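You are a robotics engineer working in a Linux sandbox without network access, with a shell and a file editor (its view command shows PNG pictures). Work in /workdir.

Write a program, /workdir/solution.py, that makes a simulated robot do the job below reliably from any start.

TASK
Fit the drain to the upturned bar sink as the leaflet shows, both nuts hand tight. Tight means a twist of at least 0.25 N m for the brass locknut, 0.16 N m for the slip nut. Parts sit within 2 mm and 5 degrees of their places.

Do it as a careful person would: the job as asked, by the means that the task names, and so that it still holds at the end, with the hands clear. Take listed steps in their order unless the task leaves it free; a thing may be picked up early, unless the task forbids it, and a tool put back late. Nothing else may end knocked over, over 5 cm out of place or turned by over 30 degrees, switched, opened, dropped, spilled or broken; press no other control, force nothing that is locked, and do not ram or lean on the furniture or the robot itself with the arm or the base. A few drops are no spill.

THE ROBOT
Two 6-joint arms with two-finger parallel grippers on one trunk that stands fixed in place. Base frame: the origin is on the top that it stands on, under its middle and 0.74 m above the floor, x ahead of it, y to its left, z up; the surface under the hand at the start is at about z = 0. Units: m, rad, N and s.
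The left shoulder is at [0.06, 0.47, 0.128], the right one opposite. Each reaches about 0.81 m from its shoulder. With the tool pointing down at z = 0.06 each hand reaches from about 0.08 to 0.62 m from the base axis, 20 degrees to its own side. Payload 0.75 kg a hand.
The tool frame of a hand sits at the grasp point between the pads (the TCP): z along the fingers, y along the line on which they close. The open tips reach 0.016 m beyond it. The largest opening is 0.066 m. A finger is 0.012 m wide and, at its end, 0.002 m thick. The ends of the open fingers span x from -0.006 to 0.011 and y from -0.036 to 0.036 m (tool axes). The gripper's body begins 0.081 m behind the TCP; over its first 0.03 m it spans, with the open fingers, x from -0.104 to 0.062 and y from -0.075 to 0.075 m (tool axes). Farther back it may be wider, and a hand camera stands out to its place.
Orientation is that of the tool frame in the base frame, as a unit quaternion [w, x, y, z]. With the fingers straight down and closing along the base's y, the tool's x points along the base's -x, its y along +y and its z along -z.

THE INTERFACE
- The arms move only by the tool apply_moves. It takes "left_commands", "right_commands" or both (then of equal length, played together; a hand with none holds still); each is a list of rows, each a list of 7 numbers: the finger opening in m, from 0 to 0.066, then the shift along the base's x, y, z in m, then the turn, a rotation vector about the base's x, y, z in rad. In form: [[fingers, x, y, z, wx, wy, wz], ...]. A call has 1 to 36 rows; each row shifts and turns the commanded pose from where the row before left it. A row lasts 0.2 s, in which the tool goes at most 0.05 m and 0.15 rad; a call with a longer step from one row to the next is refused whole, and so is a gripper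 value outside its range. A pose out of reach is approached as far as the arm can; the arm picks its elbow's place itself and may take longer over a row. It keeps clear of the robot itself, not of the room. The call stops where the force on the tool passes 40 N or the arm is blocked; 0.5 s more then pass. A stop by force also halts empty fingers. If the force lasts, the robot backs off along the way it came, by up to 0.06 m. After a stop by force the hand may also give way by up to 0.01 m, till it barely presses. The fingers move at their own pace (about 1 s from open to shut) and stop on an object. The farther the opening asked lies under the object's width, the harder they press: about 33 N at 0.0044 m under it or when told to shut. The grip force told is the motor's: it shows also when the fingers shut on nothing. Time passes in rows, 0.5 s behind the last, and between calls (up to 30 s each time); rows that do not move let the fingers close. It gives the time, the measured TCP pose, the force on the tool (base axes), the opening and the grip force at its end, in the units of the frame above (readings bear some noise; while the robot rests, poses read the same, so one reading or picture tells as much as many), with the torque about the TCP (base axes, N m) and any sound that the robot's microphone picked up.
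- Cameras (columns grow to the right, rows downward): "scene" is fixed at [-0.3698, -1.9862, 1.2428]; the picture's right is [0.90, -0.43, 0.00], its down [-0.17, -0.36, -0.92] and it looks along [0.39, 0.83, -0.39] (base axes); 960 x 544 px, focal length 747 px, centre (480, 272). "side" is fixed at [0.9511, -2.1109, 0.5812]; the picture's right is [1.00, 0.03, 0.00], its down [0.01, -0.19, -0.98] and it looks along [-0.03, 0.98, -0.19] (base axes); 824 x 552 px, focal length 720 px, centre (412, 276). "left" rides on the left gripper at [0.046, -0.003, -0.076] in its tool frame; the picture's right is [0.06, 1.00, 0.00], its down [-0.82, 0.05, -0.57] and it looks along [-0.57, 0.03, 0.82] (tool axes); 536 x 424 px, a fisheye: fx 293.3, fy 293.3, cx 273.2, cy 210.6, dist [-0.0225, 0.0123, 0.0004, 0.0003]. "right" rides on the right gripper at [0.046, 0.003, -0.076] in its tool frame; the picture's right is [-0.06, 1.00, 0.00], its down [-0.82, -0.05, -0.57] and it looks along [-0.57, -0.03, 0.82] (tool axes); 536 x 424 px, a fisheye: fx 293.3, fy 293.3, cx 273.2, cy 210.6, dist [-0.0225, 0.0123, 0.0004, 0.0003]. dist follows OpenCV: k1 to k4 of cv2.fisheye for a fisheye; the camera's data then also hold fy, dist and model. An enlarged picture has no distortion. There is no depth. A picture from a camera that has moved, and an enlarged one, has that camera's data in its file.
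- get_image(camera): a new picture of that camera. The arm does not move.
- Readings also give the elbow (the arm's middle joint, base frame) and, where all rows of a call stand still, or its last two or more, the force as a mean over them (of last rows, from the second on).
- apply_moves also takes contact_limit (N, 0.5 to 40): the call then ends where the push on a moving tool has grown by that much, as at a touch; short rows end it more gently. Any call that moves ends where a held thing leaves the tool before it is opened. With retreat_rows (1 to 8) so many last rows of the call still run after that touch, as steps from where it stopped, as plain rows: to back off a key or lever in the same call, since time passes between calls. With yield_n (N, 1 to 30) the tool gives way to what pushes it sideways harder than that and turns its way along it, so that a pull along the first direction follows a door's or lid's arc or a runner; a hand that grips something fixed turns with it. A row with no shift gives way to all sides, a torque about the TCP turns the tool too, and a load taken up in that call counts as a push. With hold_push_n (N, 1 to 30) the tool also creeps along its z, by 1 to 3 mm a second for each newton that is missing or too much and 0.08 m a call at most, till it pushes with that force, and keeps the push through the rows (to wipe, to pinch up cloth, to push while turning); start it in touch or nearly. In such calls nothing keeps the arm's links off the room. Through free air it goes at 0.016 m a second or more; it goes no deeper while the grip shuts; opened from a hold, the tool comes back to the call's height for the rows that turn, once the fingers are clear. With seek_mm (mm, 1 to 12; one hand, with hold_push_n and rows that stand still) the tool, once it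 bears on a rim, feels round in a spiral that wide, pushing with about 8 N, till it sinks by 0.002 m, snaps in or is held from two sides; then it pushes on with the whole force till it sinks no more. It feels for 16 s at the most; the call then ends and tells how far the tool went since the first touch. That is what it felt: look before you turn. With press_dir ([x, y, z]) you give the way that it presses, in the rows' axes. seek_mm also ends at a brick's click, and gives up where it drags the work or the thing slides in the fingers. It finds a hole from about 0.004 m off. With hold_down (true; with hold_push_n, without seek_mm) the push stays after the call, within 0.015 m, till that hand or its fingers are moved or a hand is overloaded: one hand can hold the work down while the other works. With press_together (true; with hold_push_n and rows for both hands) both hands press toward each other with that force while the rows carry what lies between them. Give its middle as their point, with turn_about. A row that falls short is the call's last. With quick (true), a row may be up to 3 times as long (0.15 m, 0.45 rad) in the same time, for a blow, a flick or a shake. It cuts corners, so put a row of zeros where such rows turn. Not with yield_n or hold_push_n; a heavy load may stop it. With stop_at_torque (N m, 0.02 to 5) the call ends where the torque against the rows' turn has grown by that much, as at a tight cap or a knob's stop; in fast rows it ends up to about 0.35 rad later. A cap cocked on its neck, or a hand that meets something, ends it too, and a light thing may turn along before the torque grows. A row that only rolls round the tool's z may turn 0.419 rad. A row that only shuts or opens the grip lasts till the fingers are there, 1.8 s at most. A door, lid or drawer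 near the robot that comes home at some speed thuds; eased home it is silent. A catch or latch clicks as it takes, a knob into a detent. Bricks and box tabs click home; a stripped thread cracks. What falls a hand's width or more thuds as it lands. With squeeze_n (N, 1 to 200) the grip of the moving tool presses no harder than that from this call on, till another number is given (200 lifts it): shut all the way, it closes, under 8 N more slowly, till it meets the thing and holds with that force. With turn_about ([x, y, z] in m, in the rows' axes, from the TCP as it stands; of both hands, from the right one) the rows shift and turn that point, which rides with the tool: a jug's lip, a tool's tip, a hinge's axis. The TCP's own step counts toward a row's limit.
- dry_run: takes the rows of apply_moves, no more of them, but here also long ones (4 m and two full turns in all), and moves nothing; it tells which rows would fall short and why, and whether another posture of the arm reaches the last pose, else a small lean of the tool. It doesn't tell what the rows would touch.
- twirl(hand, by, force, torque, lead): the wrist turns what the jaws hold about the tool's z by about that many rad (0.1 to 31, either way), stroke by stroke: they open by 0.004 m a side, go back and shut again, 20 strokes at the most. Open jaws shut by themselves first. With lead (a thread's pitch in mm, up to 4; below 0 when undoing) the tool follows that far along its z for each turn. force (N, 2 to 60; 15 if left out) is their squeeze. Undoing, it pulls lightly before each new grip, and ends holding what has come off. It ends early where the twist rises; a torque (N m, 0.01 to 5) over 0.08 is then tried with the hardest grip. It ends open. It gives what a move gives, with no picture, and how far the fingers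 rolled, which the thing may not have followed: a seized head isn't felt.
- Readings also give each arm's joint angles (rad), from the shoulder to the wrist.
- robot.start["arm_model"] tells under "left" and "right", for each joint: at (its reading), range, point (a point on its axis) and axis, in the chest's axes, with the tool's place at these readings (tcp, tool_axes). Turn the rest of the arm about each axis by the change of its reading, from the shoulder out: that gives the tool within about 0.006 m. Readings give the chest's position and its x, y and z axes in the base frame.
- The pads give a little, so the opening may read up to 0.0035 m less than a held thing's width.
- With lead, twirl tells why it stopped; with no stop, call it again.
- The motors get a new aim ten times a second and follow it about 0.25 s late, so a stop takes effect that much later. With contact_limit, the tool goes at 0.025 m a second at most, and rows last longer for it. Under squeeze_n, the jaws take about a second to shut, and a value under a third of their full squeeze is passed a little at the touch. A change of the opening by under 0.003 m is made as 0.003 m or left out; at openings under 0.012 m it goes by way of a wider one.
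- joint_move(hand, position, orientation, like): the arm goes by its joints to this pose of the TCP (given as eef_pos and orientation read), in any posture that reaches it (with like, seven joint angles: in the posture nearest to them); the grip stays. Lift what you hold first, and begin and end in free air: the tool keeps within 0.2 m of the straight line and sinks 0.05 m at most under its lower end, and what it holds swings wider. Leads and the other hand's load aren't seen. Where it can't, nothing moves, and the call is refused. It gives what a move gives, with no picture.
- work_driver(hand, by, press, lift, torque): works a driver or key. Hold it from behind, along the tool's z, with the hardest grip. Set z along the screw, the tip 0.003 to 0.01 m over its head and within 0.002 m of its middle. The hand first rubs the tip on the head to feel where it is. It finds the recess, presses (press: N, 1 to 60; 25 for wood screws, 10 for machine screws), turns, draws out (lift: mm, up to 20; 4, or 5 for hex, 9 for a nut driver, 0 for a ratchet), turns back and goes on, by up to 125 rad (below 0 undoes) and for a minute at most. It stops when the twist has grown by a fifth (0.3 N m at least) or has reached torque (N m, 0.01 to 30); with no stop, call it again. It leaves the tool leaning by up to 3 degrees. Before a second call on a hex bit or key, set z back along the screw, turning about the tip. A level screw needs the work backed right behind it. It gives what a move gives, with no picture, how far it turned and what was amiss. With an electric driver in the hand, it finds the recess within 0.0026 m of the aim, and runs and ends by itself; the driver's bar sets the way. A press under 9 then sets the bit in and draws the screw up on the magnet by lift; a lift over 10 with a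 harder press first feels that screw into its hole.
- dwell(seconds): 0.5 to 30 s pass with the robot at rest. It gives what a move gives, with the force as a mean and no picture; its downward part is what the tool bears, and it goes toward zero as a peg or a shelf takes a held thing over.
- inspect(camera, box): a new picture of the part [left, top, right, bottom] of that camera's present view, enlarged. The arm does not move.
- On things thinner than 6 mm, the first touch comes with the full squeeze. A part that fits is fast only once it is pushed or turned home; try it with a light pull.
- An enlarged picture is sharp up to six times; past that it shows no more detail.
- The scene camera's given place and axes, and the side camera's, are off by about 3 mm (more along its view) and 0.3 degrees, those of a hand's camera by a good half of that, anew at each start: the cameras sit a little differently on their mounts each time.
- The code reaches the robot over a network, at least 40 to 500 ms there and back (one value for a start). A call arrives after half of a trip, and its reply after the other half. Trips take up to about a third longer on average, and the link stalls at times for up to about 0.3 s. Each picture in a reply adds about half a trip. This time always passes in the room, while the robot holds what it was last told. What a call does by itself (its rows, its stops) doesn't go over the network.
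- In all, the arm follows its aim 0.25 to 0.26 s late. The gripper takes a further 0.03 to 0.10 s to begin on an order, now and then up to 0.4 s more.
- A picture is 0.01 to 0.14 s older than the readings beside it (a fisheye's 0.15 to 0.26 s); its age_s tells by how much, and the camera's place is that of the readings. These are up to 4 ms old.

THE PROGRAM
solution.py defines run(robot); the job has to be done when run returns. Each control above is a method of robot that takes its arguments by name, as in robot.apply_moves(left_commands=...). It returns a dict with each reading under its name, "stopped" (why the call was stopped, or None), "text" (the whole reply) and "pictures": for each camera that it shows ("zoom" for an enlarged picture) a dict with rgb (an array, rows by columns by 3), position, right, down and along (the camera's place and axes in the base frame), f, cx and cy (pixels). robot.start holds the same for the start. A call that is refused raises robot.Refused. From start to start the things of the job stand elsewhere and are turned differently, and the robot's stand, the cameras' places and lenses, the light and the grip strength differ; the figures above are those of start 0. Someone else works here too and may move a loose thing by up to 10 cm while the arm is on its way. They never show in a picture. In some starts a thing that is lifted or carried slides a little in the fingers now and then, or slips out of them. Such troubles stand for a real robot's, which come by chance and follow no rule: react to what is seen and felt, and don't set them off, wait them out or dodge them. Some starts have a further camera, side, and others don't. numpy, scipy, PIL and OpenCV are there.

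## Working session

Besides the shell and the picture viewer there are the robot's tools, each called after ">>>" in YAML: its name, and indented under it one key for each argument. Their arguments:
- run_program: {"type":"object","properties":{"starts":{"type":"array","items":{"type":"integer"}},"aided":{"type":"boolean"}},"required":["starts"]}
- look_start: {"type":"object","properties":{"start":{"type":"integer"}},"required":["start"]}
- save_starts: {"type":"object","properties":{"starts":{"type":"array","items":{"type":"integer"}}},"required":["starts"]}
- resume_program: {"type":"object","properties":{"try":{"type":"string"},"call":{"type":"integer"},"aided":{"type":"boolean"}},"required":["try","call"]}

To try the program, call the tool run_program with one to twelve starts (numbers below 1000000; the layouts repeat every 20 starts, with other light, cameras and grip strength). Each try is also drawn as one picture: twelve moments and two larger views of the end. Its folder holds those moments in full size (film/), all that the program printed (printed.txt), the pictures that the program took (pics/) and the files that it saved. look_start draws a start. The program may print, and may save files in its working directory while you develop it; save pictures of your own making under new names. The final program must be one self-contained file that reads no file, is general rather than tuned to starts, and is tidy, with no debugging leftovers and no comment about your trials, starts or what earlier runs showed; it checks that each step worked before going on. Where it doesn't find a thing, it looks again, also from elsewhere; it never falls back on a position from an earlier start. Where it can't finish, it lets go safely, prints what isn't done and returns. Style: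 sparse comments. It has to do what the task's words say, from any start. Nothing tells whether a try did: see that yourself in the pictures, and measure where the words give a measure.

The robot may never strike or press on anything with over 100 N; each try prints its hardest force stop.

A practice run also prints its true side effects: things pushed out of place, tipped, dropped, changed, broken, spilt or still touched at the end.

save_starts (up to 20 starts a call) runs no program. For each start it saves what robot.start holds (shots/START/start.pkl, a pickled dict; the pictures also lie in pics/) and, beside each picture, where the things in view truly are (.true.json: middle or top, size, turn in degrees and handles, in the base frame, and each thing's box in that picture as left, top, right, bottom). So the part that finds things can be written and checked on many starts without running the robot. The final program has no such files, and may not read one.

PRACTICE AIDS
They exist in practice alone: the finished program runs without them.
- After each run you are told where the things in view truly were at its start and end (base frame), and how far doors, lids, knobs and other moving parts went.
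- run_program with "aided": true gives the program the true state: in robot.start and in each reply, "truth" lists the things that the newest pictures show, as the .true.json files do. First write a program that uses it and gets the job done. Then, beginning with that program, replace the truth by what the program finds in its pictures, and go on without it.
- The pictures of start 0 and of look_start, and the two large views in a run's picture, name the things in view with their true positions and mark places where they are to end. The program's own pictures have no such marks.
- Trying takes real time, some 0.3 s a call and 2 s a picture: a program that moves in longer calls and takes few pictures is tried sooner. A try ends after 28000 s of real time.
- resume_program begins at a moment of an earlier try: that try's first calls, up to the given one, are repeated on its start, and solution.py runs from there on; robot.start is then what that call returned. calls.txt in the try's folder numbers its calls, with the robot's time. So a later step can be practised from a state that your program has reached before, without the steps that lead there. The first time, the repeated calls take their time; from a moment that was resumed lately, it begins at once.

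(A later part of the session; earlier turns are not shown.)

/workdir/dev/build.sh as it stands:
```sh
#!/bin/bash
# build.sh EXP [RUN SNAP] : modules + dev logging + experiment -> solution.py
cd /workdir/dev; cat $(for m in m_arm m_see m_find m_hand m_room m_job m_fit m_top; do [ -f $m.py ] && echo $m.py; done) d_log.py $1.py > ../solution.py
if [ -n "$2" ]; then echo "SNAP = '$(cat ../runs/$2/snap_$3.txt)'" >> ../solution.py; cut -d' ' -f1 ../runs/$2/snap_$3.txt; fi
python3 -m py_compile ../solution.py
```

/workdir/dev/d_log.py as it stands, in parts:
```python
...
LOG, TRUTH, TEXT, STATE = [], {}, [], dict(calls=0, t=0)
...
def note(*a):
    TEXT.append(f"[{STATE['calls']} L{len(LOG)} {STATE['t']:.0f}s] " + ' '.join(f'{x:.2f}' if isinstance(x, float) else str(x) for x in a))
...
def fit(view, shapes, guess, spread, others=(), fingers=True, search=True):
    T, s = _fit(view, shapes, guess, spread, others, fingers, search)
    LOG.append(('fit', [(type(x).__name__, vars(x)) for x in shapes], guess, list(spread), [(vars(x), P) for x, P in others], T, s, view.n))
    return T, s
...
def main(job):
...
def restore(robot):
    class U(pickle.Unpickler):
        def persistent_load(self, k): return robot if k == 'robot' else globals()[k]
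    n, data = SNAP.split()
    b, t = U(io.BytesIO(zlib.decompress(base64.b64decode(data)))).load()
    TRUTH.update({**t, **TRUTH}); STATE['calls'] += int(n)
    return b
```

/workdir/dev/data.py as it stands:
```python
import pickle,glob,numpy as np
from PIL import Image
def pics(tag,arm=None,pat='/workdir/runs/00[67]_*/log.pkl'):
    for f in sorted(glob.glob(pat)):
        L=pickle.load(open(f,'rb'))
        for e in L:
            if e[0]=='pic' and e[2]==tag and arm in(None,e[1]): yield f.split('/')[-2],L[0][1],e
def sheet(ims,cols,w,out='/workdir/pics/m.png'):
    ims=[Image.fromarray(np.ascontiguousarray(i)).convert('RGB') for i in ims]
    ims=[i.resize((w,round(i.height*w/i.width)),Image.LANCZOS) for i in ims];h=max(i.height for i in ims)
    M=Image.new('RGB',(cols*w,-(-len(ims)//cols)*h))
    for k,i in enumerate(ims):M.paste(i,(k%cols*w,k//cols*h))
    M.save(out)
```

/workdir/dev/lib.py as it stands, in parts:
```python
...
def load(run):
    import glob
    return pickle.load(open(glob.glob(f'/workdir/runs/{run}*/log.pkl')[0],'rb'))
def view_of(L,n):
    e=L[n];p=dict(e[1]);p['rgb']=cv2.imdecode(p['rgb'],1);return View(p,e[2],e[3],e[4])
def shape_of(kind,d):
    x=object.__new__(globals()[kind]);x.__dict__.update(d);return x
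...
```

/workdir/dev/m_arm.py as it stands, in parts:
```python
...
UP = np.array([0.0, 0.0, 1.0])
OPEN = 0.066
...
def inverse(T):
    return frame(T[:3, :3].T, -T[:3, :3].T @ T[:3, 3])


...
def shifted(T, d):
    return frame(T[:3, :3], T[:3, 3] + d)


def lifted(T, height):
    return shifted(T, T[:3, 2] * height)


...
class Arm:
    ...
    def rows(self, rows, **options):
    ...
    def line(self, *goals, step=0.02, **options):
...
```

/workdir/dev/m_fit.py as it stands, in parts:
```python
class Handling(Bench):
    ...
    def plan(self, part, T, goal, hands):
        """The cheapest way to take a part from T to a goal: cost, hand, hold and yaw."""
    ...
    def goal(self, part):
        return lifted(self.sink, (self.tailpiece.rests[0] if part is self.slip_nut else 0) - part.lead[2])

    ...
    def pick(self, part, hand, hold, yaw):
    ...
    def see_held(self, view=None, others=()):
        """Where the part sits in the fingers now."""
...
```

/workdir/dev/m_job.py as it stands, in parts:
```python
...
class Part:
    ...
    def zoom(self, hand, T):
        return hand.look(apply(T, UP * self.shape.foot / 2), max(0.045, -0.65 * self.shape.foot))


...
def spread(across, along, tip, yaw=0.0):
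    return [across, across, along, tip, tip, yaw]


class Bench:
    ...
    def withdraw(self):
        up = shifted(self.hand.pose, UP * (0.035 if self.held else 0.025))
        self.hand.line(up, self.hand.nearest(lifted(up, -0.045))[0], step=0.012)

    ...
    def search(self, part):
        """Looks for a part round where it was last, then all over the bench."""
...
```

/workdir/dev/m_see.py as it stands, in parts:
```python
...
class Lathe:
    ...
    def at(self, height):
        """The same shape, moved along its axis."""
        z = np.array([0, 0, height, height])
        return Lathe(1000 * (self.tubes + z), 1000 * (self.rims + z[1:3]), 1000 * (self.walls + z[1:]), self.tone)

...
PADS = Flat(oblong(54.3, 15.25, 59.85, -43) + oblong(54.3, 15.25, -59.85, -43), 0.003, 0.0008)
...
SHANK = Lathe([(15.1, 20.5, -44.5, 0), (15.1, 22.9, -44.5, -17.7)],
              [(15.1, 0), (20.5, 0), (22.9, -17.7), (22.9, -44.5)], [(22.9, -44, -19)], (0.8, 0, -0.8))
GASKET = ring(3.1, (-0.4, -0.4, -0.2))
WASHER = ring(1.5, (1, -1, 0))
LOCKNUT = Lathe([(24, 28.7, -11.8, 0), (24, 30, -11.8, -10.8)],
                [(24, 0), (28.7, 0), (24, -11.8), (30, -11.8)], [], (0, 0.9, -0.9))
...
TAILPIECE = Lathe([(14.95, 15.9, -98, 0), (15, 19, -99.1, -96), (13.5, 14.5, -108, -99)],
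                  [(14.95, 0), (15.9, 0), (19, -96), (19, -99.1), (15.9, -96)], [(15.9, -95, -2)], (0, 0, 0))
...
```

```bash
cd /workdir/dev; for s in 6 2; do awk '/SNAP lock_on/{f=1} f{print} /SNAP lock_tight/{exit}' ../runs/051_start$s/trace.txt | cut -c1-185 | head -48; echo; done
```

```text
[307 L717 292s] SNAP lock_on 307
[311 L725 295s] sink 0.67 [295.7 139.6 151. ] [-0.   0.2 -0.2]
[313 L729 298s]   rel [ 0.  -0.8 13.4] [ 0.2 -0.4]  0.65 H [ 0.  0. 16.] S [295.9 139.1 151. ] [0.1 0.3] F [0.  0.2 4.1]
[315 L733 300s]   rel [ -0.1   0.2 -12.1] [-0.1 -0.2]  0.62 H [ 0.  0. 16.] S [295.7 139.3 150.4] [0.1 0.2] F [ 0.3 -0.7  2.6]
[317 L738 302s]   nut [ -0.4   1.4 -17.4] 0.71 0.57 S [298.5 139.8 150.3] tool [  0.3   3.1 -15.2] (0.134, 136.0, [0.302, 0.14])
[318 L741 302s]   rel [  0.4   3.  -15.1] [-0.   2.1]  0.57 H [ 0.  0. 16.] S [298.4 139.8 150.3] [-0.4 -0.1] F [-4.1  5.1 -2.2]
[320 L745 304s]   rel [ -0.8  -0.6 -15.2] [-0.2  1.3]  0.60 H [ 0.  0. 16.] S [298.6 139.9 150.2] [-0.4  0. ] F [-3.   3.8  0.1]
[322 L749 306s]   rel [  0.9  -2.  -18.5] [0.1 1. ]  0.59 H [ 0.  0. 16.] S [298.4 140.  150.1] [-0.4 -0.1] F [ 1.5 -1.5  3.9]
[324 L753 307s]   rel [ -0.3  -0.3 -24.6] [0.  1.2]  0.58 H [ 0.  0. 16.] S [298.5 140.  150.1] [-0.5 -0.1] F [ 1.2 -2.1  3.4]
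[326 L755 310s]    felt 0.00 59.00
[330 L762 317s]   nut [ -0.3   0.1 -17.3] 0.61 0.59 S [298.  139.9 150.8] tool [ -1.    2.1 -30.1] (0.132, -160.0, [0.302, 0.14])
[331 L765 317s]   rel [ -1.1   1.8 -29.6] [-0.3  1.9]  0.57 H [ 0.  0. 16.] S [298.3 140.1 150.2] [-0.5 -0.2] F [-5.1  5.9 -3.4]
[333 L769 319s]   rel [  0.7   0.5 -29.5] [0.1 1.6]  0.61 H [ 0.  0. 16.] S [298.1 140.  150.4] [-0.5 -0.3] F [0.1 1.4 0.6]
[335 L771 321s]    felt -0.01 59.00
[339 L778 329s]   nut [ -0.3   0.2 -18.8] 0.62 0.62 S [298.5 139.7 150.5] tool [  1.3   1.4 -32.5] (0.131, -95.0, [0.302, 0.14])
[340 L781 329s]   rel [  1.5   1.2 -32.4] [-0.2  1.6]  0.63 H [ 0.  0. 16.] S [298.3 139.9 150.4] [-0.5 -0.2] F [-2.2  4.2 -3.3]
[342 L785 330s]   rel [ -0.8  -0.4 -32.1] [-0.7  1.3]  0.63 H [ 0.  0. 16.] S [298.3 139.7 150.2] [-0.4 -0.2] F [-2.5  4.8 -2.9]
[344 L787 333s]    felt -0.02 58.20
[348 L794 341s]   nut [ -0.3   0.1 -20.4] 0.55 0.64 S [297.5 140.  150.5] tool [ -1.1  -1.2 -35.2] (0.129, -26.0, [0.301, 0.14])
[349 L797 341s]   rel [ -1.3  -1.4 -35.1] [-0.7  1.4]  0.63 H [ 0.  0. 16.] S [297.8 140.1 150.4] [-0.3 -0.1] F [-1.   1.5 -2. ]
[351 L801 342s]   rel [ -0.9   0.2 -34.6] [-0.5  2. ]  0.62 H [ 0.  0. 16.] S [298.1 140.2 150.4] [-0.3 -0.2] F [-0.7  1.7 -1.6]
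[353 L803 345s]    felt 0.05 57.50
[357 L810 352s]   nut [ -0.7   0.1 -20.9] 0.64 0.60 S [297.6 141.5 150.7] tool [  0.8   1.  -35.1] (0.127, 35.0, [0.301, 0.141])
[358 L813 352s]   rel [  1.3   1.2 -34.5] [-0.6  2.1]  0.61 H [ 0.  0. 16.] S [297.3 141.3 150.3] [-0.4 -0.2] F [-2.6  2.9 -3.5]
[360 L817 353s]   rel [  0.1  -0.2 -34.2] [-0.7  1.9]  0.62 H [ 0.  0. 16.] S [297.3 141.  150.2] [-0.3 -0.2] F [ 0.8 -0.2 -1.1]
[362 L819 356s]    felt -0.03 57.80
[363 L820 359s] STOP stopped in row 14 (left hand): the torque grew by the amount asked; the commanded pose is now the measured one
[366 L826 364s]   nut [  0.1   0.  -20.8] 0.01 0.07 S [297.1 138.2 149. ] tool [ -1.1   2.1 -25.8] (0.126, 128.0, [0.351, 0.1])
[366 L826 364s] FAILED the locknut is not to be seen on the drain
[369 L834 367s] sink 0.66 [347.3 100.9 150.6] [-0.5 -0.3 -0.9]
[370 L840 367s]   on drain locknut 0.61 0.93 [  1.    0.2 -26.6] [3.5 0.8] [61.1 54.  33.2] ([0.351, 0.1, 0.119], [0.113, 0.126], 0)
[370 L840 367s] SNAP lock_on 370
[374 L848 374s] sink 0.67 [344.   99.8 151.4] [ 0.1  0.2 -1.2]
[376 L852 376s]   rel [-0.7 -0.8 16. ] [ 0.1 -0.8]  0.70 H [ 0.  0. 16.] S [344.1 100.  151. ] [0.1 0.2] F [-0.6 -0.4  1.7]
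[378 L856 379s]   rel [  0.2   1.2 -20.3] [-0. -0.]  0.64 H [ 0.  0. 16.] S [344.   99.5 150.4] [0.1 0.2] F [ 0.6 -0.8  3.6]
[380 L861 382s]   nut [ -0.5   1.4 -25.6] 0.78 0.61 S [347.  100.1 150.3] tool [ -1.1  -1.  -24.7] (0.126, 128.0, [0.351, 0.1])
[381 L864 382s]   rel [ -0.9  -1.2 -24.8] [-3.   0.5]  0.64 H [ 0.  0. 16.] S [346.9 100.3 150.3] [-0.4 -0.1] F [ 2.1 -2.9  3.4]
[383 L868 383s]   rel [ -0.3  -0.1 -30.5] [-2.9  0.4]  0.63 H [ 0.  0. 16.] S [347.  100.4 150.3] [-0.4 -0.1] F [ 2.4 -3.6  2.9]
[385 L872 385s]   rel [ -0.5   0.3 -32.7] [-2.9  0.5]  0.63 H [ 0.  0. 16.] S [347.2 100.4 150.3] [-0.4 -0.1] F [ 3.4 -4.2  2.4]
[387 L874 387s]    felt 0.02 56.90
[388 L875 388s] STOP stopped in row 3 (left hand): the torque grew by the amount asked; the commanded pose is now the measured one
[389 L876 390s]    felt -0.06 56.90
[391 L878 392s]    felt 0.26 56.90
[393 L880 394s]    felt 0.62 56.90
[395 L885 394s]   nut [ -0.6   1.2 -24.9] 0.61 0.61 S [347.  100.2 150.6] tool [  0.3   1.2 -33.7] (0.126, 128.0, [0.351, 0.101])
[396 L886 397s] SNAP lock_tight 396

[245 L566 247s] SNAP lock_on 245
[249 L574 252s] sink 0.77 [207.6  83.3 150.6] [ 0.3  0.3 -0.9]
[251 L578 254s]   rel [-0.2 -0.2  5.1] [-0.5  0.5]  0.79 H [ 0.  0. 16.] S [207.5  83.2 150. ] [0.4 0.2] F [-0.5 -1.3  4.1]
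[253 L582 256s]   rel [  0.8   1.2 -11.4] [-0.2  0.5]  0.79 H [ 0.  0. 16.] S [207.5  83.1 149.9] [0.2 0.2] F [ 0.9 -1.9  3.7]
[255 L587 259s]   nut [ -0.1   0.3 -17. ] 0.73 0.68 S [205.9  87.  150.2] tool [  0.6   1.5 -14.8] (0.134, -135.0, [0.202, 0.09])
[256 L590 259s]   rel [  0.7   1.4 -14.7] [-0.1  2. ]  0.71 H [ 0.  0. 16.] S [205.8  87.  150.1] [-0.1  0.2] F [-1.3  4.9 -1.2]
[258 L594 261s]   rel [  0.4  -1.5 -16.8] [-0.1  1.4]  0.72 H [ 0.  0. 16.] S [205.5  87.1 149.9] [-0.   0.2] F [ 0.1 -0.7  4.2]
[260 L598 263s]   rel [ -0.6  -0.3 -23.2] [-0.2  1.5]  0.70 H [ 0.  0. 16.] S [205.5  86.8 150. ] [-0.1  0.2] F [-0.1 -1.9  3. ]
[262 L602 264s]   rel [ -0.6  -0.5 -24.4] [-0.1  1.4]  0.69 H [ 0.  0. 16.] S [205.7  86.8 149.9] [-0.1  0.2] F [ 0.  -1.8  3.5]
[264 L604 266s]    felt -0.02 55.20
[268 L611 274s]   nut [ -0.    0.3 -18.2] 0.79 0.72 S [206.   86.9 150. ] tool [ -0.4   1.9 -29.4] (0.132, -72.0, [0.202, 0.09])
[269 L614 274s]   rel [ -0.2   1.9 -29.3] [-0.1  1.6]  0.70 H [ 0.  0. 16.] S [205.8  86.8 150. ] [-0.1  0.2] F [-1.2  4.9 -1.8]
[271 L618 275s]   rel [ -0.8   0.1 -28.7] [-0.3  1.1]  0.70 H [ 0.  0. 16.] S [205.7  86.9 150. ] [-0.1  0.2] F [-0.7  3.   0.7]
[273 L620 278s]    felt 0.00 57.20
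[277 L627 286s]   nut [ -0.    0.4 -19.7] 0.75 0.71 S [205.7  86.7 150.3] tool [ -1.3   0.1 -29.4] (0.131, -10.0, [0.202, 0.09])
[278 L630 286s]   rel [ -1.3  -0.  -29.1] [-0.4  1.1]  0.71 H [ 0.  0. 16.] S [205.8  86.7 150.1] [-0.1  0.3] F [-3.4  7.6 -2.6]
[280 L634 287s]   rel [ -0.2   0.2 -29. ] [-0.3  1.2]  0.73 H [ 0.  0. 16.] S [205.5  86.9 149.9] [-0.1  0.2] F [-2.3  2.8 -0.6]
[282 L636 290s]    felt -0.02 55.40
[286 L643 298s]   nut [  0.    0.4 -21.5] 0.69 0.71 S [205.7  86.8 149.7] tool [  0.3  -0.2 -30.3] (0.129, 52.0, [0.202, 0.09])
[287 L646 298s]   rel [  0.3  -0.1 -30.2] [0.  1.2]  0.72 H [ 0.  0. 16.] S [205.8  86.7 149.7] [-0.1  0.2] F [-2.9  6.3 -3. ]
[289 L648 301s]    felt -0.01 55.60
[293 L655 308s]   nut [  0.1   0.3 -22.8] 0.64 0.74 S [205.5  86.6 149.9] tool [  1.2  -0.6 -30.9] (0.127, 113.0, [0.202, 0.09])
[294 L658 308s]   rel [  0.9  -0.7 -30.9] [0.1 0.9]  0.74 H [ 0.  0. 16.] S [205.8  86.7 149.9] [-0.   0.3] F [-0.4  1.2 -1.5]
[296 L660 311s]    felt -0.02 55.60
[298 L662 320s]    felt 0.11 55.40
[300 L664 329s]    felt 0.06 55.20
[301 L665 334s] STOP stopped in row 23 (left hand): the torque grew by the amount asked; the commanded pose is now the measured one
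[302 L666 335s]    felt -0.12 55.20
[304 L668 337s]    felt 0.21 55.20
[306 L670 339s]    felt 0.63 55.20
[308 L675 340s]   nut [ -0.9  -0.5 -24.3] 0.71 0.70 S [204.6  83.6 149.6] tool [  0.9   0.9 -32. ] (0.126, -140.0, [0.202, 0.09])
[309 L676 342s] SNAP lock_tight 309
```

```bash
cd /workdir/dev; cat > nh.py <<'E'
from lib import *
import re,glob
from multiprocessing import Pool
def one(run):
    L=load(run);out=[]
    for l in open(f'/workdir/runs/{run}/trace.txt'):
        m=re.match(r'\[(\d+) L(\d+) \S+\]\s+nut',l)
        if not m: continue
        n=int(m[2]);es,en=L[n-2],L[n-1]
        v=view_of(L,en[7]);nut=shape_of(*en[1][0]);lock=nut.radius>.028
        t=L[en[7]][5].get('locknut' if lock else 'nut')
        if t is None: continue
        true=t['foot_top_z'][1]-.151
        stack=[(GASKET,-.0414),(WASHER,-.039)]+([] if lock else [(LOCKNUT,-.025),(TAILPIECE,.1)])
        old=(inverse(es[5])@en[2])[2,3];S0=es[2]
        shapes=[PADS,SHANK]+[s.at(z) for s,z in stack if s.foot<-.01]
        S,sup=fit(v,shapes,S0,spread(.002,.0015,.012,.015),[(s,lifted(S0,z)) for s,z in stack if s.foot>-.01]+[(nut,lifted(S0,old))])
        others=[(SHANK,S)]+[(s,lifted(S,z)) for s,z in stack]
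        T,sh=fit(v,[nut],lifted(S,true+.002),spread(.0007,.002,.01),others)
        out.append((lock,true*1e3,((inverse(es[5])@en[5])[2,3]-true)*1e3,((inverse(S)@T)[2,3]-true)*1e3,es[6],sup,sh,*(S[:3,3]-es[5][:3,3])*1e3))
    return np.array(out)
if __name__=='__main__':
    runs=[r.split('/')[-1] for r in sorted(glob.glob('/workdir/runs/051*'))]
    for r,o in zip(runs,Pool(6).map(one,runs)):
        for k in (1,0):
            a=o[(o[:,0]==k)&(o[:,4]>.3)]
            print(r,'lock' if k else 'slip',len(a),'old %.1f+-%.1f [%.1f %.1f] new %.1f+-%.1f [%.1f %.1f]'%(a[:,2].mean(),a[:,2].std(),a[:,2].min(),a[:,2].max(),a[:,3].mean(),a[:,3].std(),a[:,3].min(),a[:,3].max()),'sup',a[:,4].min().round(2),a[:,5].min().round(2),a[:,6].min().round(2),'dS',np.abs(a[:,7:]).max(0))
E
nproc; time python3 nh.py
```

```text
2
051_start1 lock 6 old 0.8+-0.7 [-0.0 2.0] new 0.6+-0.7 [-0.1 1.7] sup 0.69 0.72 0.67 dS [0.15 0.05 0.04]
051_start1 slip 83 old 0.3+-0.8 [-1.9 1.9] new 0.2+-0.9 [-2.4 2.3] sup 0.5 0.55 0.34 dS [2.29 2.22 2.66]
051_start2 lock 6 old 0.6+-0.4 [-0.0 1.2] new 0.5+-0.3 [0.1 1.0] sup 0.68 0.69 0.65 dS [0.05 0.09 0.03]
051_start2 slip 47 old 0.9+-0.3 [0.2 1.4] new 0.9+-0.3 [0.3 1.5] sup 0.59 0.58 0.5 dS [2.04 1.91 0.32]
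051_start3 lock 6 old 0.7+-0.4 [-0.0 1.1] new 0.5+-0.2 [0.2 0.7] sup 0.66 0.69 0.58 dS [0.15 0.06 0.01]
051_start3 slip 20 old 0.7+-0.4 [0.1 1.7] new 0.6+-0.4 [-0.0 1.3] sup 0.61 0.62 0.54 dS [1.6  2.08 0.34]
051_start5 lock 6 old 0.4+-0.4 [-0.0 1.0] new 0.4+-0.3 [-0.1 0.8] sup 0.67 0.72 0.61 dS [0.04 0.1  0.02]
051_start5 slip 28 old 0.7+-0.4 [-0.1 1.7] new 0.6+-0.5 [-1.4 1.3] sup 0.5 0.59 0.41 dS [1.28 1.88 1.64]
051_start6 lock 7 old 1.0+-1.2 [-0.6 3.1] new 0.4+-0.4 [-0.3 1.1] sup 0.57 0.61 0.56 dS [0.4  0.16 0.04]
051_start6 slip 29 old 1.1+-0.4 [0.5 2.0] new 1.1+-0.3 [0.5 1.7] sup 0.46 0.52 0.27 dS [1.25 0.52 0.35]
051_start7 lock 7 old 0.8+-1.0 [-0.4 2.6] new 0.7+-0.7 [-0.3 2.0] sup 0.67 0.7 0.57 dS [0.12 0.08 0.03]
051_start7 slip 19 old 1.2+-0.8 [-0.1 2.5] new 1.0+-0.5 [-0.2 2.1] sup 0.53 0.58 0.45 dS [1.87 0.79 0.65]
real	0m31.491s
user	1m1.728s
sys	0m0.379s
```

```bash
cd /workdir/dev; for s in 1 2 3 5 6 7; do echo == $s; grep -E "on drain (gasket|washer)|FAILED|SNAP (gask|wash)_down" ../runs/051_start$s/trace.txt | grep -v shifted | cut -c1-200 | sed 's/\[[0-9. ]*\] (/(/' ; done; awk '/SNAP gask_down/{f=1} f{print} /SNAP gask_on/{exit}' ../runs/051_start1/trace.txt | cut -c1-150 | head -50
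```

```text
== 1
[73 L167 115s] SNAP gask_down 73
[78 L186 120s]   on drain gasket 0.60 0.68 [  2.    1.6 -27.7] [22.8  0.7] ([0.203, 0.09, 0.122], [0.107, 0.137], 23)
[115 L269 169s]   on drain gasket 0.89 1.00 [ -0.7   0.3 -28.5] [-13.   11.9] ([0.202, 0.09, 0.122], [0.105, 0.138], 19)
[151 L351 213s]   on drain gasket 0.74 1.00 [  0.    1.6 -26.2] [ 2.5 20.2] ([0.203, 0.091, 0.122], [0.104, 0.14], 23)
[187 L433 259s]   on drain gasket 0.71 1.00 [  1.    0.2 -27.1] [17.2  4.3] ([0.203, 0.09, 0.122], [0.108, 0.135], 18)
[223 L515 303s]   on drain gasket 0.88 1.00 [ -0.5  -1.3 -42.1] [-0.9  3.4] ([0.201, 0.089, 0.108], [0.105, 0.11], 0)
[260 L597 362s] SNAP wash_down 260
[265 L616 366s]   on drain washer 0.56 0.99 [  0.5   0.8 -39.7] [0.8 1.3] ([0.202, 0.089, 0.112], [0.11, 0.113], 0)
[763 L1630 1292s] FAILED the fingers have slid off the slip nut
== 2
[79 L177 89s] SNAP gask_down 79
[84 L196 92s]   on drain gasket 0.74 0.98 [  0.3   1.  -30.6] [12.6 -8.4] ([0.202, 0.09, 0.12], [0.108, 0.131], 14)
[121 L279 125s]   on drain gasket 0.83 1.00 [ -1.    0.1 -42.4] [1.6 1.9] ([0.201, 0.091, 0.108], [0.105, 0.11], 0)
[163 L372 171s] SNAP wash_down 163
[168 L391 174s]   on drain washer 0.63 1.00 [  0.6  -0.1 -36.8] [ 2. -7.] ([0.202, 0.089, 0.112], [0.11, 0.113], 0)
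[203 L470 206s]   on drain washer 0.74 1.00 [  0.5  -0.6 -38.1] [ 0.5 -0. ] ([0.202, 0.089, 0.112], [0.11, 0.113], 0)
== 3
[72 L157 103s] SNAP gask_down 72
[77 L176 107s]   on drain gasket 0.67 1.00 [  0.1  -0.6 -42.5] [-0.5  0.3] ([0.302, 0.14, 0.108], [0.105, 0.11], 0)
[114 L263 157s] SNAP wash_down 114
[119 L282 161s]   on drain washer 0.67 1.00 [  1.    2.5 -39. ] [0.4 0.3] ([0.302, 0.141, 0.112], [0.11, 0.113], 0)
[302 L660 410s] FAILED the slip nut is not where it was
== 5
[97 L207 150s] SNAP gask_down 97
[102 L226 154s]   on drain gasket 0.70 0.99 [  1.6  -2.2 -43. ] [ 0.5 -0.6] ([0.202, 0.139, 0.108], [0.105, 0.11], 0)
[143 L318 212s] SNAP wash_down 143
[148 L337 216s]   on drain washer 0.70 1.00 [  0.4   2.1 -38.7] [0.5 0.6] ([0.202, 0.141, 0.112], [0.11, 0.113], 0)
== 6
[75 L167 87s] SNAP gask_down 75
[80 L186 91s]   on drain gasket 0.83 1.00 [  0.    0.8 -28.2] [-5.1 13.6] ([0.301, 0.14, 0.122], [0.104, 0.141], 23)
[118 L272 122s]   on drain gasket 0.73 1.00 [ -0.3   0.6 -29.9] [-7.1  6.1] ([0.301, 0.139, 0.122], [0.107, 0.136], 20)
[156 L358 155s]   on drain gasket 0.64 1.00 [ -0.7  -1.5 -28.8] [-12.1 -12.5] ([0.302, 0.139, 0.121], [0.108, 0.135], 18)
[192 L440 185s]   on drain gasket 0.72 0.99 [  1.4   1.4 -28.3] [ 9.6 19.3] ([0.303, 0.141, 0.122], [0.103, 0.141], 23)
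[226 L518 211s]   on drain gasket 0.82 0.99 [ -0.2  -1.1 -42.7] [-1.5  1.5] ([0.301, 0.139, 0.108], [0.105, 0.11], 0)
[261 L602 248s] SNAP wash_down 261
[266 L621 252s]   on drain washer 0.62 1.00 [  0.4   0.7 -38.6] [0.6 0.8] ([0.302, 0.14, 0.112], [0.11, 0.113], 0)
[366 L826 364s] FAILED the locknut is not to be seen on the drain
[401 L895 407s] FAILED the tailpiece is not where it was
[466 L1045 470s] FAILED the slip nut is not where it was
== 7
[70 L160 88s] SNAP gask_down 70
[75 L179 91s]   on drain gasket 0.97 1.00 [  1.4  -0.4 -42.7] [-1.6  2.3] ([0.303, 0.14, 0.108], [0.105, 0.11], 0)
[117 L279 135s] SNAP wash_down 117
[122 L298 138s]   on drain washer 0.67 1.00 [ -0.1   1.6 -38.7] [0.2 0.2] ([0.301, 0.14, 0.112], [0.11, 0.113], 0)
[224 L504 259s] FAILED the locknut is not to be seen on the drain
[261 L577 306s] FAILED the tailpiece is not where it was
[73 L167 115s] SNAP gask_down 73
[77 L175 120s] sink 0.74 [206.4  89.6 151.1] [-0.1 -0.2 -0.3]
[78 L186 120s]   on drain gasket 0.60 0.68 [  2.    1.6 -27.7] [22.8  0.7] [27.4 21.8 40.3 59.6 29.4 18.2 26.5 15.6] ([0.203, 0.09, 0.122], [0.107, 0.
[83 L195 132s] sink 0.79 [206.2  87.3 151. ] [ 0.2 -0.1 -0.4]
[85 L199 136s]   rel [ 0.1  0.3 13.1] [-0.1  0.2]  0.77 H [ 0.  0. 16.] S [206.3  87.4 150.7] [ 0.2 -0.1] F [ 3.  -9.5  3.1]
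[87 L203 138s]   rel [-0.   0.5 -1.9] [ 0.1 -0. ]  0.77 H [ 0.  0. 16.] S [206.2  87.5 150.6] [ 0.2 -0.1] F [ 0.9 -1.6  4.5]
[88 L206 138s]   rel [-0.1  0.6 -2.1] [ 0.1 -0. ]  0.79 H [ 0.  0. 16.] S [206.3  87.5 150.5] [ 0.2 -0.1] F [ 0.9 -1.6  4.5]
[90 L210 141s]   rel [ 4.7  0.9 -3.3] [1.4 0.2]  0.76 H [ 0.  0. 16.] S [206.2  87.7 150.6] [ 0.2 -0.1] F [ 1.5 -1.   3.1]
[92 L214 144s]   rel [ 4.9  0.  -8.2] [ 1.6 -0.2]  0.75 H [ 0.  0. 16.] S [206.2  87.7 150.5] [ 0.2 -0.1] F [ 0.5 -2.5  4. ]
[94 L218 146s]   rel [  4.6   0.6 -10. ] [ 1.5 -0.1]  0.78 H [ 0.  0. 16.] S [206.1  87.7 150.4] [ 0.2 -0.1] F [ 1.1 -3.5  3.6]
[96 L222 148s]   rel [  4.9  -0.2 -14.6] [ 1.7 -0.5]  0.76 H [ 0.  0. 16.] S [206.3  87.6 150.1] [ 0.1 -0.1] F [ 0.3 -2.8  4.2]
[96 L222 148s]     ring ([0.203, 0.09, 0.122], [0.108, 0.136], 20)
[98 L226 151s]   rel [  4.2   0.6 -18.1] [ 1.5 -0.4]  0.79 H [ 0.  0. 16.] S [206.1  87.8 150.2] [ 0.1 -0.1] F [ 0.1 -4.   9.5]
[98 L226 151s]     ring ([0.203, 0.091, 0.122], [0.106, 0.138], 19)
[100 L230 153s]   rel [  4.2   0.3 -21.3] [ 2.  -0.6]  0.83 H [ 0.  0. 16.] S [205.9  87.5 149.9] [ 0.  -0.1] F [-1.  -1.6  6.1]
[100 L230 153s]     ring ([0.202, 0.091, 0.122], [0.107, 0.137], 21)
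[102 L234 155s]   rel [  5.    0.3 -23.9] [ 2.5 -1.1]  0.85 H [ 0.  0. 16.] S [206.4  88.  150.1] [ 0.1 -0.1] F [-0.4 -3.4  7.6]
[102 L234 155s]     ring ([0.202, 0.091, 0.122], [0.109, 0.134], 18)
[104 L238 157s]   rel [  3.3   0.5 -26.4] [ 1.9 -0.9]  0.83 H [ 0.  0. 16.] S [206.3  87.9 150.3] [ 0.  -0.1] F [ 0.9 -1.6  3.2]
[104 L238 157s]     ring ([0.202, 0.091, 0.122], [0.108, 0.135], 18)
[106 L242 159s]   rel [  0.5   0.4 -27.6] [ 0.9 -1.1]  0.82 H [ 0.  0. 16.] S [205.9  88.1 150.1] [ 0.  -0.1] F [ 0.1 -0.4  1.2]
[106 L242 159s]     ring ([0.202, 0.091, 0.122], [0.108, 0.135], 18)
[108 L246 161s]   rel [  0.6  -0.2 -29.1] [ 0.9 -1.3]  0.85 H [ 0.  0. 16.] S [206.   87.8 150.2] [ 0.  -0.1] F [ 1.7 -2.1  3.7]
[108 L246 161s]     ring ([0.202, 0.09, 0.121], [0.106, 0.137], 18)
[110 L250 164s]   rel [  0.6  -0.4 -31.5] [ 0.9 -1.5]  0.83 H [ 0.  0. 16.] S [206.   87.9 150.2] [-0.  -0.1] F [ 3.5 -4.  12.1]
[110 L250 164s]     ring ([0.202, 0.09, 0.122], [0.105, 0.138], 19)
[114 L258 169s] sink 0.88 [206.3  87.5 151.1] [ 0.2 -0.1 -0.4]
[115 L269 169s]   on drain gasket 0.89 1.00 [ -0.7   0.3 -28.5] [-13.   11.9] [63.1 49.7 63.  63.6 70.6 87.2 89.1 81.6] ([0.202, 0.09, 0.122], [0.105,
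[119 L277 176s] sink 0.81 [205.3  86.6 150.5] [ 0.2 -0.1 -0.4]
[121 L281 180s]   rel [ 0.2  0.3 13.3] [0. 0.]  0.79 H [ 0.  0. 16.] S [205.2  86.5 150.5] [ 0.2 -0.1] F [ 4.  -8.6  2.3]
[123 L285 182s]   rel [ 0.4 -0.  -1.9] [ 0.3 -0.2]  0.74 H [ 0.  0. 16.] S [205.   86.6 150.4] [ 0.2 -0.1] F [-0.3 -1.2  4.3]
[124 L288 182s]   rel [ 0.4  0.  -2.1] [ 0.2 -0.1]  0.73 H [ 0.  0. 16.] S [204.9  86.6 150.4] [ 0.1 -0.2] F [-0.3 -1.2  4.3]
[126 L292 185s]   rel [-4.1  3.1 -3.5] [-0.9  0.7]  0.76 H [ 0.  0. 16.] S [205.1  86.7 149.9] [ 0.2 -0.1] F [ 1.3 -0.4  0.4]
[128 L296 188s]   rel [-4.3  3.3 -8.5] [-0.8  0.7]  0.75 H [ 0.  0. 16.] S [205.3  86.6 150.2] [ 0.1 -0. ] F [ 0.5 -2.8  3.7]
[130 L300 190s]   rel [-3.4  3.9 -9.2] [-0.6  0.9]  0.76 H [ 0.  0. 16.] S [205.1  86.4 150.2] [ 0.1 -0.1] F [ 0.  -0.4  4. ]
[132 L304 192s]   rel [ -4.2   3.  -15.9] [-0.5  0.4]  0.75 H [ 0.  0. 16.] S [205.2  86.7 150.1] [ 0.1 -0. ] F [ 1.4 -3.5  3.5]
[132 L304 192s]     ring ([0.202, 0.09, 0.122], [0.105, 0.138], 19)
[134 L308 194s]   rel [ -3.8   2.7 -17.5] [-0.5  0.2]  0.80 H [ 0.  0. 16.] S [205.2  86.7 150.2] [ 0. -0.] F [ 0.5 -3.3  4.1]
[134 L308 194s]     ring ([0.202, 0.09, 0.122], [0.108, 0.135], 17)
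[136 L312 197s]   rel [ -3.3   2.8 -21.3] [-0.2  0.2]  0.82 H [ 0.  0. 16.] S [205.3  87.1 150. ] [ 0.1 -0.1] F [ 1.3 -3.5  4.4]
[136 L312 197s]     ring ([0.202, 0.091, 0.122], [0.106, 0.138], 19)
[138 L316 199s]   rel [ -3.7   4.3 -25.5] [-0.2  0.4]  0.82 H [ 0.  0. 16.] S [205.3  86.6 149.9] [-0.  0.] F [ 2.  -3.6  4.6]
[138 L316 199s]     ring ([0.202, 0.09, 0.121], [0.106, 0.137], 18)
[140 L320 201s]   rel [ -2.8   2.2 -26.6] [ 0.1 -0.2]  0.81 H [ 0.  0. 16.] S [205.2  86.7 150.4] [-0.  0.] F [ 0.5 -0.4  2.4]
[140 L320 201s]     ring ([0.202, 0.09, 0.121], [0.106, 0.137], 18)
[142 L324 203s]   rel [  0.    0.4 -27.1] [ 0.9 -0.7]  0.78 H [ 0.  0. 16.] S [205.2  86.8 150.1] [-0.  0.] F [-0.5 -0.2  3. ]
[142 L324 203s]     ring ([0.202, 0.09, 0.121], [0.106, 0.137], 18)
[144 L328 206s]   rel [  0.3  -0.5 -29.3] [ 1.1 -1. ]  0.80 H [ 0.  0. 16.] S [205.   86.6 150. ] [-0.  0.] F [ 0.4 -2.1  4.6]
[144 L328 206s]     ring ([0.204, 0.091, 0.125], [0.109, 0.14], 20)
[146 L332 208s]   rel [ -0.2  -0.3 -34.1] [ 1.1 -1.2]  0.83 H [ 0.  0. 16.] S [205.1  86.7 150.3] [-0.1  0. ] F [ 0.  -2.3  4.6]
```

```bash
cd /workdir/dev; for r in ../runs/0{3,4,5}*; do if grep -q "SNAP gask_down" $r/trace.txt 2>/dev/null; then echo "$(basename $r) $(grep -B1 -m1 'SNAP gask_down' $r/trace.txt | head -1 | sed 's/.*rel//; s/S \[.*//')  ->  $(grep -A8 -m1 'SNAP gask_down' $r/trace.txt | grep -m1 'on drain' | sed 's/.*gasket//' | cut -c1-48) $(grep -m1 'plan gasket' $r/trace.txt | cut -d' ' -f7-)"; fi; done; grep -l -i "wall\|across" e*.py | head -20; ls ../runs | wc -l
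```

```text
039_start0  [-0.1  0.1  3. ] [ 0.4 -0. ] 0.77 0.77 H [ 5.7 26.4 16.5]   ->   right 22.92 17.33
039_start4  [-0.6  0.1  8.9] [0.8 0.8] 0.74 0.86 H [ 3.1 26.5 10.9]   ->   right 5.73 81.84
039_start8  [-0.2  0.3 10.2] [0.6 0. ] 0.79 0.92 H [ 2.5 27.   8.8]   ->   left 11.46 -91.05
051_start1  [ 0.4  0.3 10.3] [-0.8  0.7] 0.77 0.77 H [ 3.2 26.4 11.4]   ->   0.60 0.68 [  2.    1.6 -27.7] [22.8  0.7] [27.4 right 17.19 81.58
051_start2  [0.7 0.4 7.9] [0.7 0.6] 0.77 0.82 H [ 2.7 26.7 13. ]   ->   0.74 0.98 [  0.3   1.  -30.6] [12.6 -8.4] [45.4 right 17.19 91.85
051_start3  [-0.  -0.2 12.1] [-0.2 -0.1] 0.84 0.84 H [ 2.6 27.1  9.2]   ->   0.67 1.00 [  0.1  -0.6 -42.5] [-0.5  0.3] [66.7 left 11.46 -76.85
051_start5  [-0.1  0.7  5.2] [-1.5  1.1] 0.77 0.74 H [ 5.6 27.1 16.8]   ->   0.70 0.99 [  1.6  -2.2 -43. ] [ 0.5 -0.6] [70.  left 5.73 -82.88
051_start6  [0.2 0.1 8.5] [-1.2  1.2] 0.68 0.81 H [ 2.  27.4 10.4]   ->   0.83 1.00 [  0.    0.8 -28.2] [-5.1 13.6] [65.2 left 0.00 -85.51
051_start7  [-0.5  0.6  7.4] [-1.5 -0.6] 0.79 0.84 H [ 2.1 27.5 13. ]   ->   0.97 1.00 [  1.4  -0.4 -42.7] [-1.6  2.3] [95.7 left 0.00 -85.48
e10.py
e11.py
e12.py
e13.py
e14.py
e15.py
e16.py
e17.py
e6.py
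e7.py
e8.py
80
```

```bash
cd /workdir/dev; for f in e1[0-9].py e2[0-9].py e3*.py; do echo "--- $f: $(grep -c '' $f) $(grep -m3 -E 'fingers\(|squeeze' $f | tr -s ' ' | tr '\n' ';' | cut -c1-200)"; done; for r in ../runs/0[0-2]*; do echo "$(basename $r): $(grep -i -m3 -E 'width|gasket' $r/printed.txt 2>/dev/null | tr '\n' ';' | cut -c1-200)"; done | head -50
```

```text
--- e10.py: 119  def __init__(self, name, shape, inset, dip, opening=OPEN, wall=0.0, squeeze=12):; self.name, self.shape, self.inset, self.dip, self.opening, self.wall, self.squeeze = name, shape, inset, dip, opening
--- e11.py: 117  def __init__(self, name, shape, inset, dip, opening=OPEN, wall=0.0, squeeze=12):; self.name, self.shape, self.inset, self.dip, self.opening, self.wall, self.squeeze = name, shape, inset, dip, opening
--- e12.py: 127  def __init__(self, name, shape, inset, dip, opening=OPEN, wall=0.0, squeeze=12):; self.name, self.shape, self.inset, self.dip, self.opening, self.wall, self.squeeze = name, shape, inset, dip, opening
--- e13.py: 114  def __init__(self, name, shape, inset, dip, opening=OPEN, wall=0.0, squeeze=12):; self.name, self.shape, self.inset, self.dip, self.opening, self.wall, self.squeeze = name, shape, inset, dip, opening
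--- e14.py: 112  def __init__(self, name, shape, inset, dip, opening=OPEN, wall=0.0, squeeze=12):; self.name, self.shape, self.inset, self.dip, self.opening, self.wall, self.squeeze = name, shape, inset, dip, opening
--- e15.py: 128  def __init__(self, name, shape, inset, dip, opening=OPEN, wall=0.0, squeeze=12):; self.name, self.shape, self.inset, self.dip, self.opening, self.wall, self.squeeze = name, shape, inset, dip, opening
--- e16.py: 122  def __init__(self, name, shape, inset, dip, opening=OPEN, wall=0.0, squeeze=12):; self.name, self.shape, self.inset, self.dip, self.opening, self.wall, self.squeeze = name, shape, inset, dip, opening
--- e17.py: 128  def __init__(self, name, shape, inset, dip, opening=OPEN, wall=0.0, squeeze=12):; self.name, self.shape, self.inset, self.dip, self.opening, self.wall, self.squeeze = name, shape, inset, dip, opening
--- e18.py: 12 
--- e19.py: 20 
--- e20.py: 30 
--- e21.py: 6 
--- e22.py: 22 
--- e23.py: 25 
--- e24.py: 21 
--- e25.py: 29 
--- e26.py: 16  hand.fingers(OPENING); hand.look(apply(b.target, -0.02 * UP), 0.06);
--- e27.py: 16 
--- e28.py: 20  hand.fingers(OPEN);
--- e29.py: 8 
--- e3.py: 18 
--- e30.py: 29  hand.fingers(OPEN); hand.fingers(0, 10); note('width', hand.width * 1e3); hand.fingers(OPEN);
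--- e31.py: 36  hand.fingers(OPEN); hand.fingers(0, 12); felt = []; hand.fingers(OPEN);
002_start9: [{'name': 'drain gasket', 'centre': [0.183, -0.079, 0.023], 'size': [0.06, 0.06, 0.005], 'yaw': -88.0, 'tilt': 0, 'foot_top_z': [0.02, 0.025]}, {'name': 'friction washer', 'centre': [0.185, -0.175, 0.
003_start9: 
004_start9: left_gripper_width: 0.066;right_gripper_width: 0.066;
005_start13: 
005_start9: 
006_start0: 
006_start5: 
007_start1: 
007_start12: 
007_start14: 
007_start17: 
007_start19: 
007_start23: 
007_start7: 
007_start8: 
008_start7: 
008_start8: 
009_start7: 
010_start7: 
010_start8: 
011_start0: gasket;
012_start0: 
012_start13: gasket;
013_start0: 
013_start13: gasket;
014_start13: ['stopped', 'text', 'time_s', 'left_eef_pos', 'left_orientation', 'left_force', 'left_wrist_torque', 'left_gripper_width', 'left_finger_force', 'left_joint angles', 'left_elbow', 'right_eef_pos', 'rig
015_start13: 
016_start0: gasket;
016_start4: gasket;
017_start4: 
018_start1: 
019_start2: 
020_start4: gasket;
021_start4: left_gripper_width: 0.066;right_gripper_width: 0.066;
022_start4: 
023_start4: 
024_start4: 
025_start4: 
026_start4: 
027_start4: 
028_start4: 
029_start4: 
```

```bash
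cd /workdir/dev; cat > g1.py <<'E'


def job(robot):
    b = restore(robot)
    p = b.gasket
    p.wall, p.opening, p.width = 0.0, OPEN, 0.059
    cost, hand, hold, yaw = b.plan(p, p.pose, b.goal(p), (b.left, b.right))
    note('plan', cost, hand.name, yaw)
    fingers = hand.fingers
    def test(opening, squeeze=200):
        if opening > 0: return fingers(opening, squeeze)
        for o, s in ((0, 1), (0, 2), (0, 4), (0, 8)):
            fingers(OPEN); fingers(o, s); hand.rows(np.zeros((5, 6)))
            p.zoom(hand, p.pose); note('sq', o, s, hand.width * 1e3, hand.reply[hand.name + '_finger_force'], TRUTH['gasket'])
        for o in (0.060, 0.058, 0.056):
            fingers(OPEN); fingers(o); hand.rows(np.zeros((5, 6)))
            p.zoom(hand, p.pose); note('sq', o, hand.width * 1e3, hand.reply[hand.name + '_finger_force'], TRUTH['gasket'])
        fingers(OPEN); fingers(0.058)
    hand.fingers = test
    b.pick(p, hand, hold, yaw)
    note(TRUTH['gasket'])
run = main(job)
E
./build.sh g1 051_start7 prep; ls ../runs | tail -3
```

```text
43
051_start5
051_start6
051_start7
```

>>> resume_program:
  try: "051_start7"
  call: 43
  aided: true

```text
start 7: the program ran to its end; ended at 110 s after 47 calls; force stops 0; side effects: none; picture: runs/052_start7/film.png
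truly, at the start (base frame, m): drain gasket middle [0.212, -0.069, 0.023], turned -86.0 degrees; friction washer middle [0.218, -0.165, 0.022], turned -86.0 degrees; flanged tailpiece middle [0.388, -0.106, 0.058], turned -86.0 degrees; brass locknut middle [0.31, -0.062, 0.019], turned -86.0 degrees; slip nut middle [0.369, -0.212, 0.018], turned -27.0 degrees; upturned bar sink middle [0.302, 0.14, 0.076], turned -90.0 degrees; drain parts board middle [0.298, -0.111, 0.01], turned -86.0 degrees; sink drain leaflet middle [0.564, -0.183, 0.133], turned -86.0 degrees
truly, at the end (base frame, m): drain gasket middle [0.21, -0.067, 0.023], turned -88.0 degrees; friction washer middle [0.218, -0.165, 0.022], turned -86.0 degrees; flanged tailpiece middle [0.388, -0.106, 0.058], turned -86.0 degrees; brass locknut middle [0.31, -0.062, 0.019], turned -86.0 degrees; slip nut middle [0.369, -0.212, 0.018], turned -27.0 degrees; drain parts board middle [0.298, -0.111, 0.01], turned -86.0 degrees; upturned bar sink middle [0.302, 0.14, 0.076], turned -90.0 degrees; sink drain leaflet middle [0.564, -0.183, 0.133], turned -86.0 degrees; plug-on breaker middle [0.237, -0.112, -0.299], turned -90.0 degrees; plug-on breaker middle [0.237, -0.166, -0.299], turned -90.0 degrees; thumb screw middle [0.152, -0.13, -0.329], turned -90.0 degrees; plug-on breaker middle [0.352, -0.112, -0.299], turned -90.0 degrees; plug-on breaker middle [0.237, -0.22, -0.299], turned -90.0 degrees; thumb screw middle [0.152, -0.19, -0.329], turned -90.0 degrees; plug-on breaker middle [0.352, -0.175, -0.299], turned -90.0 degrees; ground bar middle [0.1, -0.156, -0.326], turned -90.0 degrees
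real 55 cpu 1 pictures 13
```

```bash
cd /workdir/dev; cut -c1-230 ../runs/052_start7/trace.txt; cat sv.py | head -20
```

```text
[43 L0 0s] plan 0.03 left -1.49
[48 L9 64s]   sight 0.72 [215.3 -74.1  23.9] 0.52 err (array([ 3.3, -5.1, -0.7]), 0) F [-3.7 10.9 -0.2]
[50 L13 66s]   sight 0.72 [215.2 -74.2  23.9] 0.43 err (array([ 3.2, -5.2, -0.6]), 0) F [-4.2 12.7  0. ]
[52 L17 68s]   sight 0.73 [215.2 -73.8  23.8] 0.46 err (array([ 3.2, -4.9, -0.7]), 0) F [ 0.2 -2.6  4.3]
[55 L20 72s]   down [-0.5 -1.4  2.9] [  5.  -14.   -0.2]
[56 L23 72s]   sight 0.66 [215.2 -73.9  23.8] 0.28 err (array([ 3.2, -5. , -0.8]), 0) F [  5.  -14.   -0.2]
[56 L23 72s]   off [-0.1  0.5 -2.8] [ 0.5 -0.   2.8]
[60 L28 76s] sq 0 1 37.00 1.40 {'name': 'drain gasket', 'centre': [0.211, -0.069, 0.023], 'size': [0.06, 0.06, 0.005], 'yaw': -86.0, 'tilt': 0, 'foot_top_z': [0.02, 0.025]}
[64 L33 81s] sq 0 2 33.40 1.90 {'name': 'drain gasket', 'centre': [0.21, -0.069, 0.023], 'size': [0.06, 0.06, 0.005], 'yaw': -86.0, 'tilt': 0, 'foot_top_z': [0.02, 0.025]}
[68 L38 87s] sq 0 4 30.80 4.10 {'name': 'drain gasket', 'centre': [0.21, -0.069, 0.023], 'size': [0.06, 0.06, 0.005], 'yaw': -86.0, 'tilt': 0, 'foot_top_z': [0.02, 0.025]}
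[72 L43 94s] sq 0 8 29.30 6.30 {'name': 'drain gasket', 'centre': [0.21, -0.068, 0.023], 'size': [0.06, 0.06, 0.005], 'yaw': -86.0, 'tilt': 0, 'foot_top_z': [0.02, 0.025]}
[76 L48 98s] sq 0.06 60.10 0.10 {'name': 'drain gasket', 'centre': [0.21, -0.068, 0.023], 'size': [0.06, 0.06, 0.005], 'yaw': -86.0, 'tilt': 0, 'foot_top_z': [0.02, 0.025]}
[80 L53 102s] sq 0.06 58.30 1.20 {'name': 'drain gasket', 'centre': [0.21, -0.068, 0.023], 'size': [0.06, 0.06, 0.005], 'yaw': -86.0, 'tilt': 0, 'foot_top_z': [0.02, 0.025]}
[84 L58 105s] sq 0.06 56.30 1.00 {'name': 'drain gasket', 'centre': [0.21, -0.068, 0.023], 'size': [0.06, 0.06, 0.005], 'yaw': -87.0, 'tilt': 0, 'foot_top_z': [0.02, 0.025]}
[88 L64 110s]   held 0.74 [ 3.1  0.4 15.6] [2.1 0.4] 58.10
[88 L64 110s] {'name': 'drain gasket', 'centre': [0.21, -0.067, 0.023], 'size': [0.06, 0.06, 0.005], 'yaw': -88.0, 'tilt': 0, 'foot_top_z': [0.02, 0.025]}
from lib import *
# sv.py RUN a:b | n ... [w=WIDTH] : views at or just before log index n (or all within a:b), with their fits
L=load(sys.argv[1]);V=[i for i,e in enumerate(L) if e[0]=='view'];idx=[];w=None;raw=False
for a in sys.argv[2:]:
    if a=='raw': raw=True
    elif a[:2]=='w=': w=int(a[2:])
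    elif ':' in a: lo,hi=map(int,a.split(':'));idx+=[i for i in V if lo<=i<=hi]
    else: idx.append(max(i for i in V if i<=int(a)))
c=min(len(idx),4 if len(idx)<=12 else 5)
sheet([label(view_of(L,i).rgb,str(i)) if raw else show_view(L,i) for i in idx],c,w or min(450,1500//c))
```

```bash
cd /workdir/dev; python3 sv.py 052 27 32 37 42 47 52 57 63 raw w=375
```

```text
(no output)
```

View /workdir/pics/m.png

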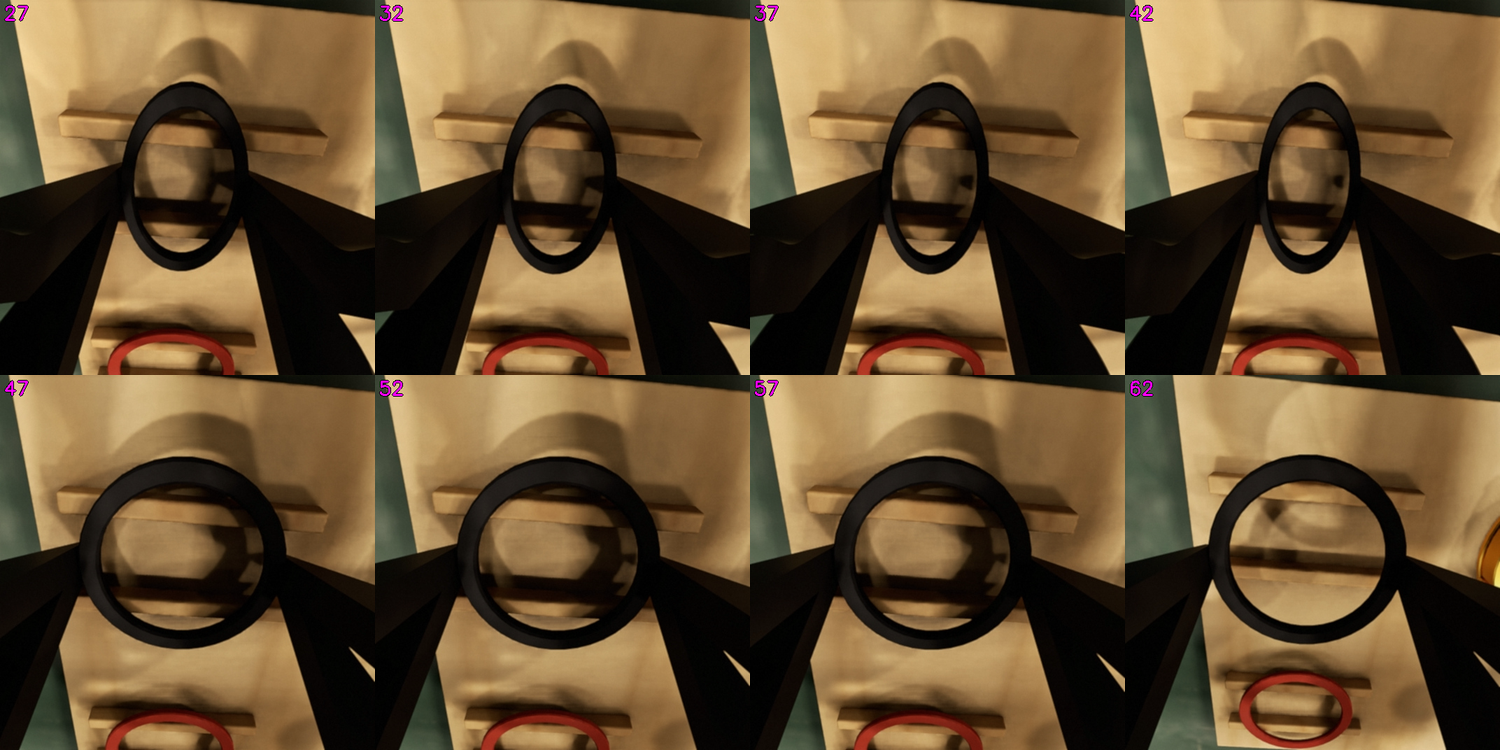

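```bash
cd /workdir/dev; cat > g1.py <<'E'


def job(robot):
    b = restore(robot)
    p = b.gasket
    p.wall, p.opening, p.width = 0.0, OPEN, 0.059
    for width in (0.058, 0.056, 0.059):
        cost, hand, hold, yaw = b.plan(p, p.pose, b.goal(p), (b.left, b.right))
        fingers = hand.fingers
        hand.fingers = lambda o, s=200: fingers(o or width)
        try:
            b.pick(p, hand, hold, yaw)
            for k in range(4):
                hand.rows(np.zeros((10, 6))); b.see_held(); note(width, TRUTH['gasket'])
        except Failed as e: note(e, TRUTH['gasket'])
        del hand.fingers
        hand.line(shifted(hand.pose, -0.033 * UP), step=.006); hand.fingers(OPEN); b.held = None; b.withdraw(); b.search(p)
run = main(job)
E
./build.sh g1 051_start7 prep
```

```text
43
```

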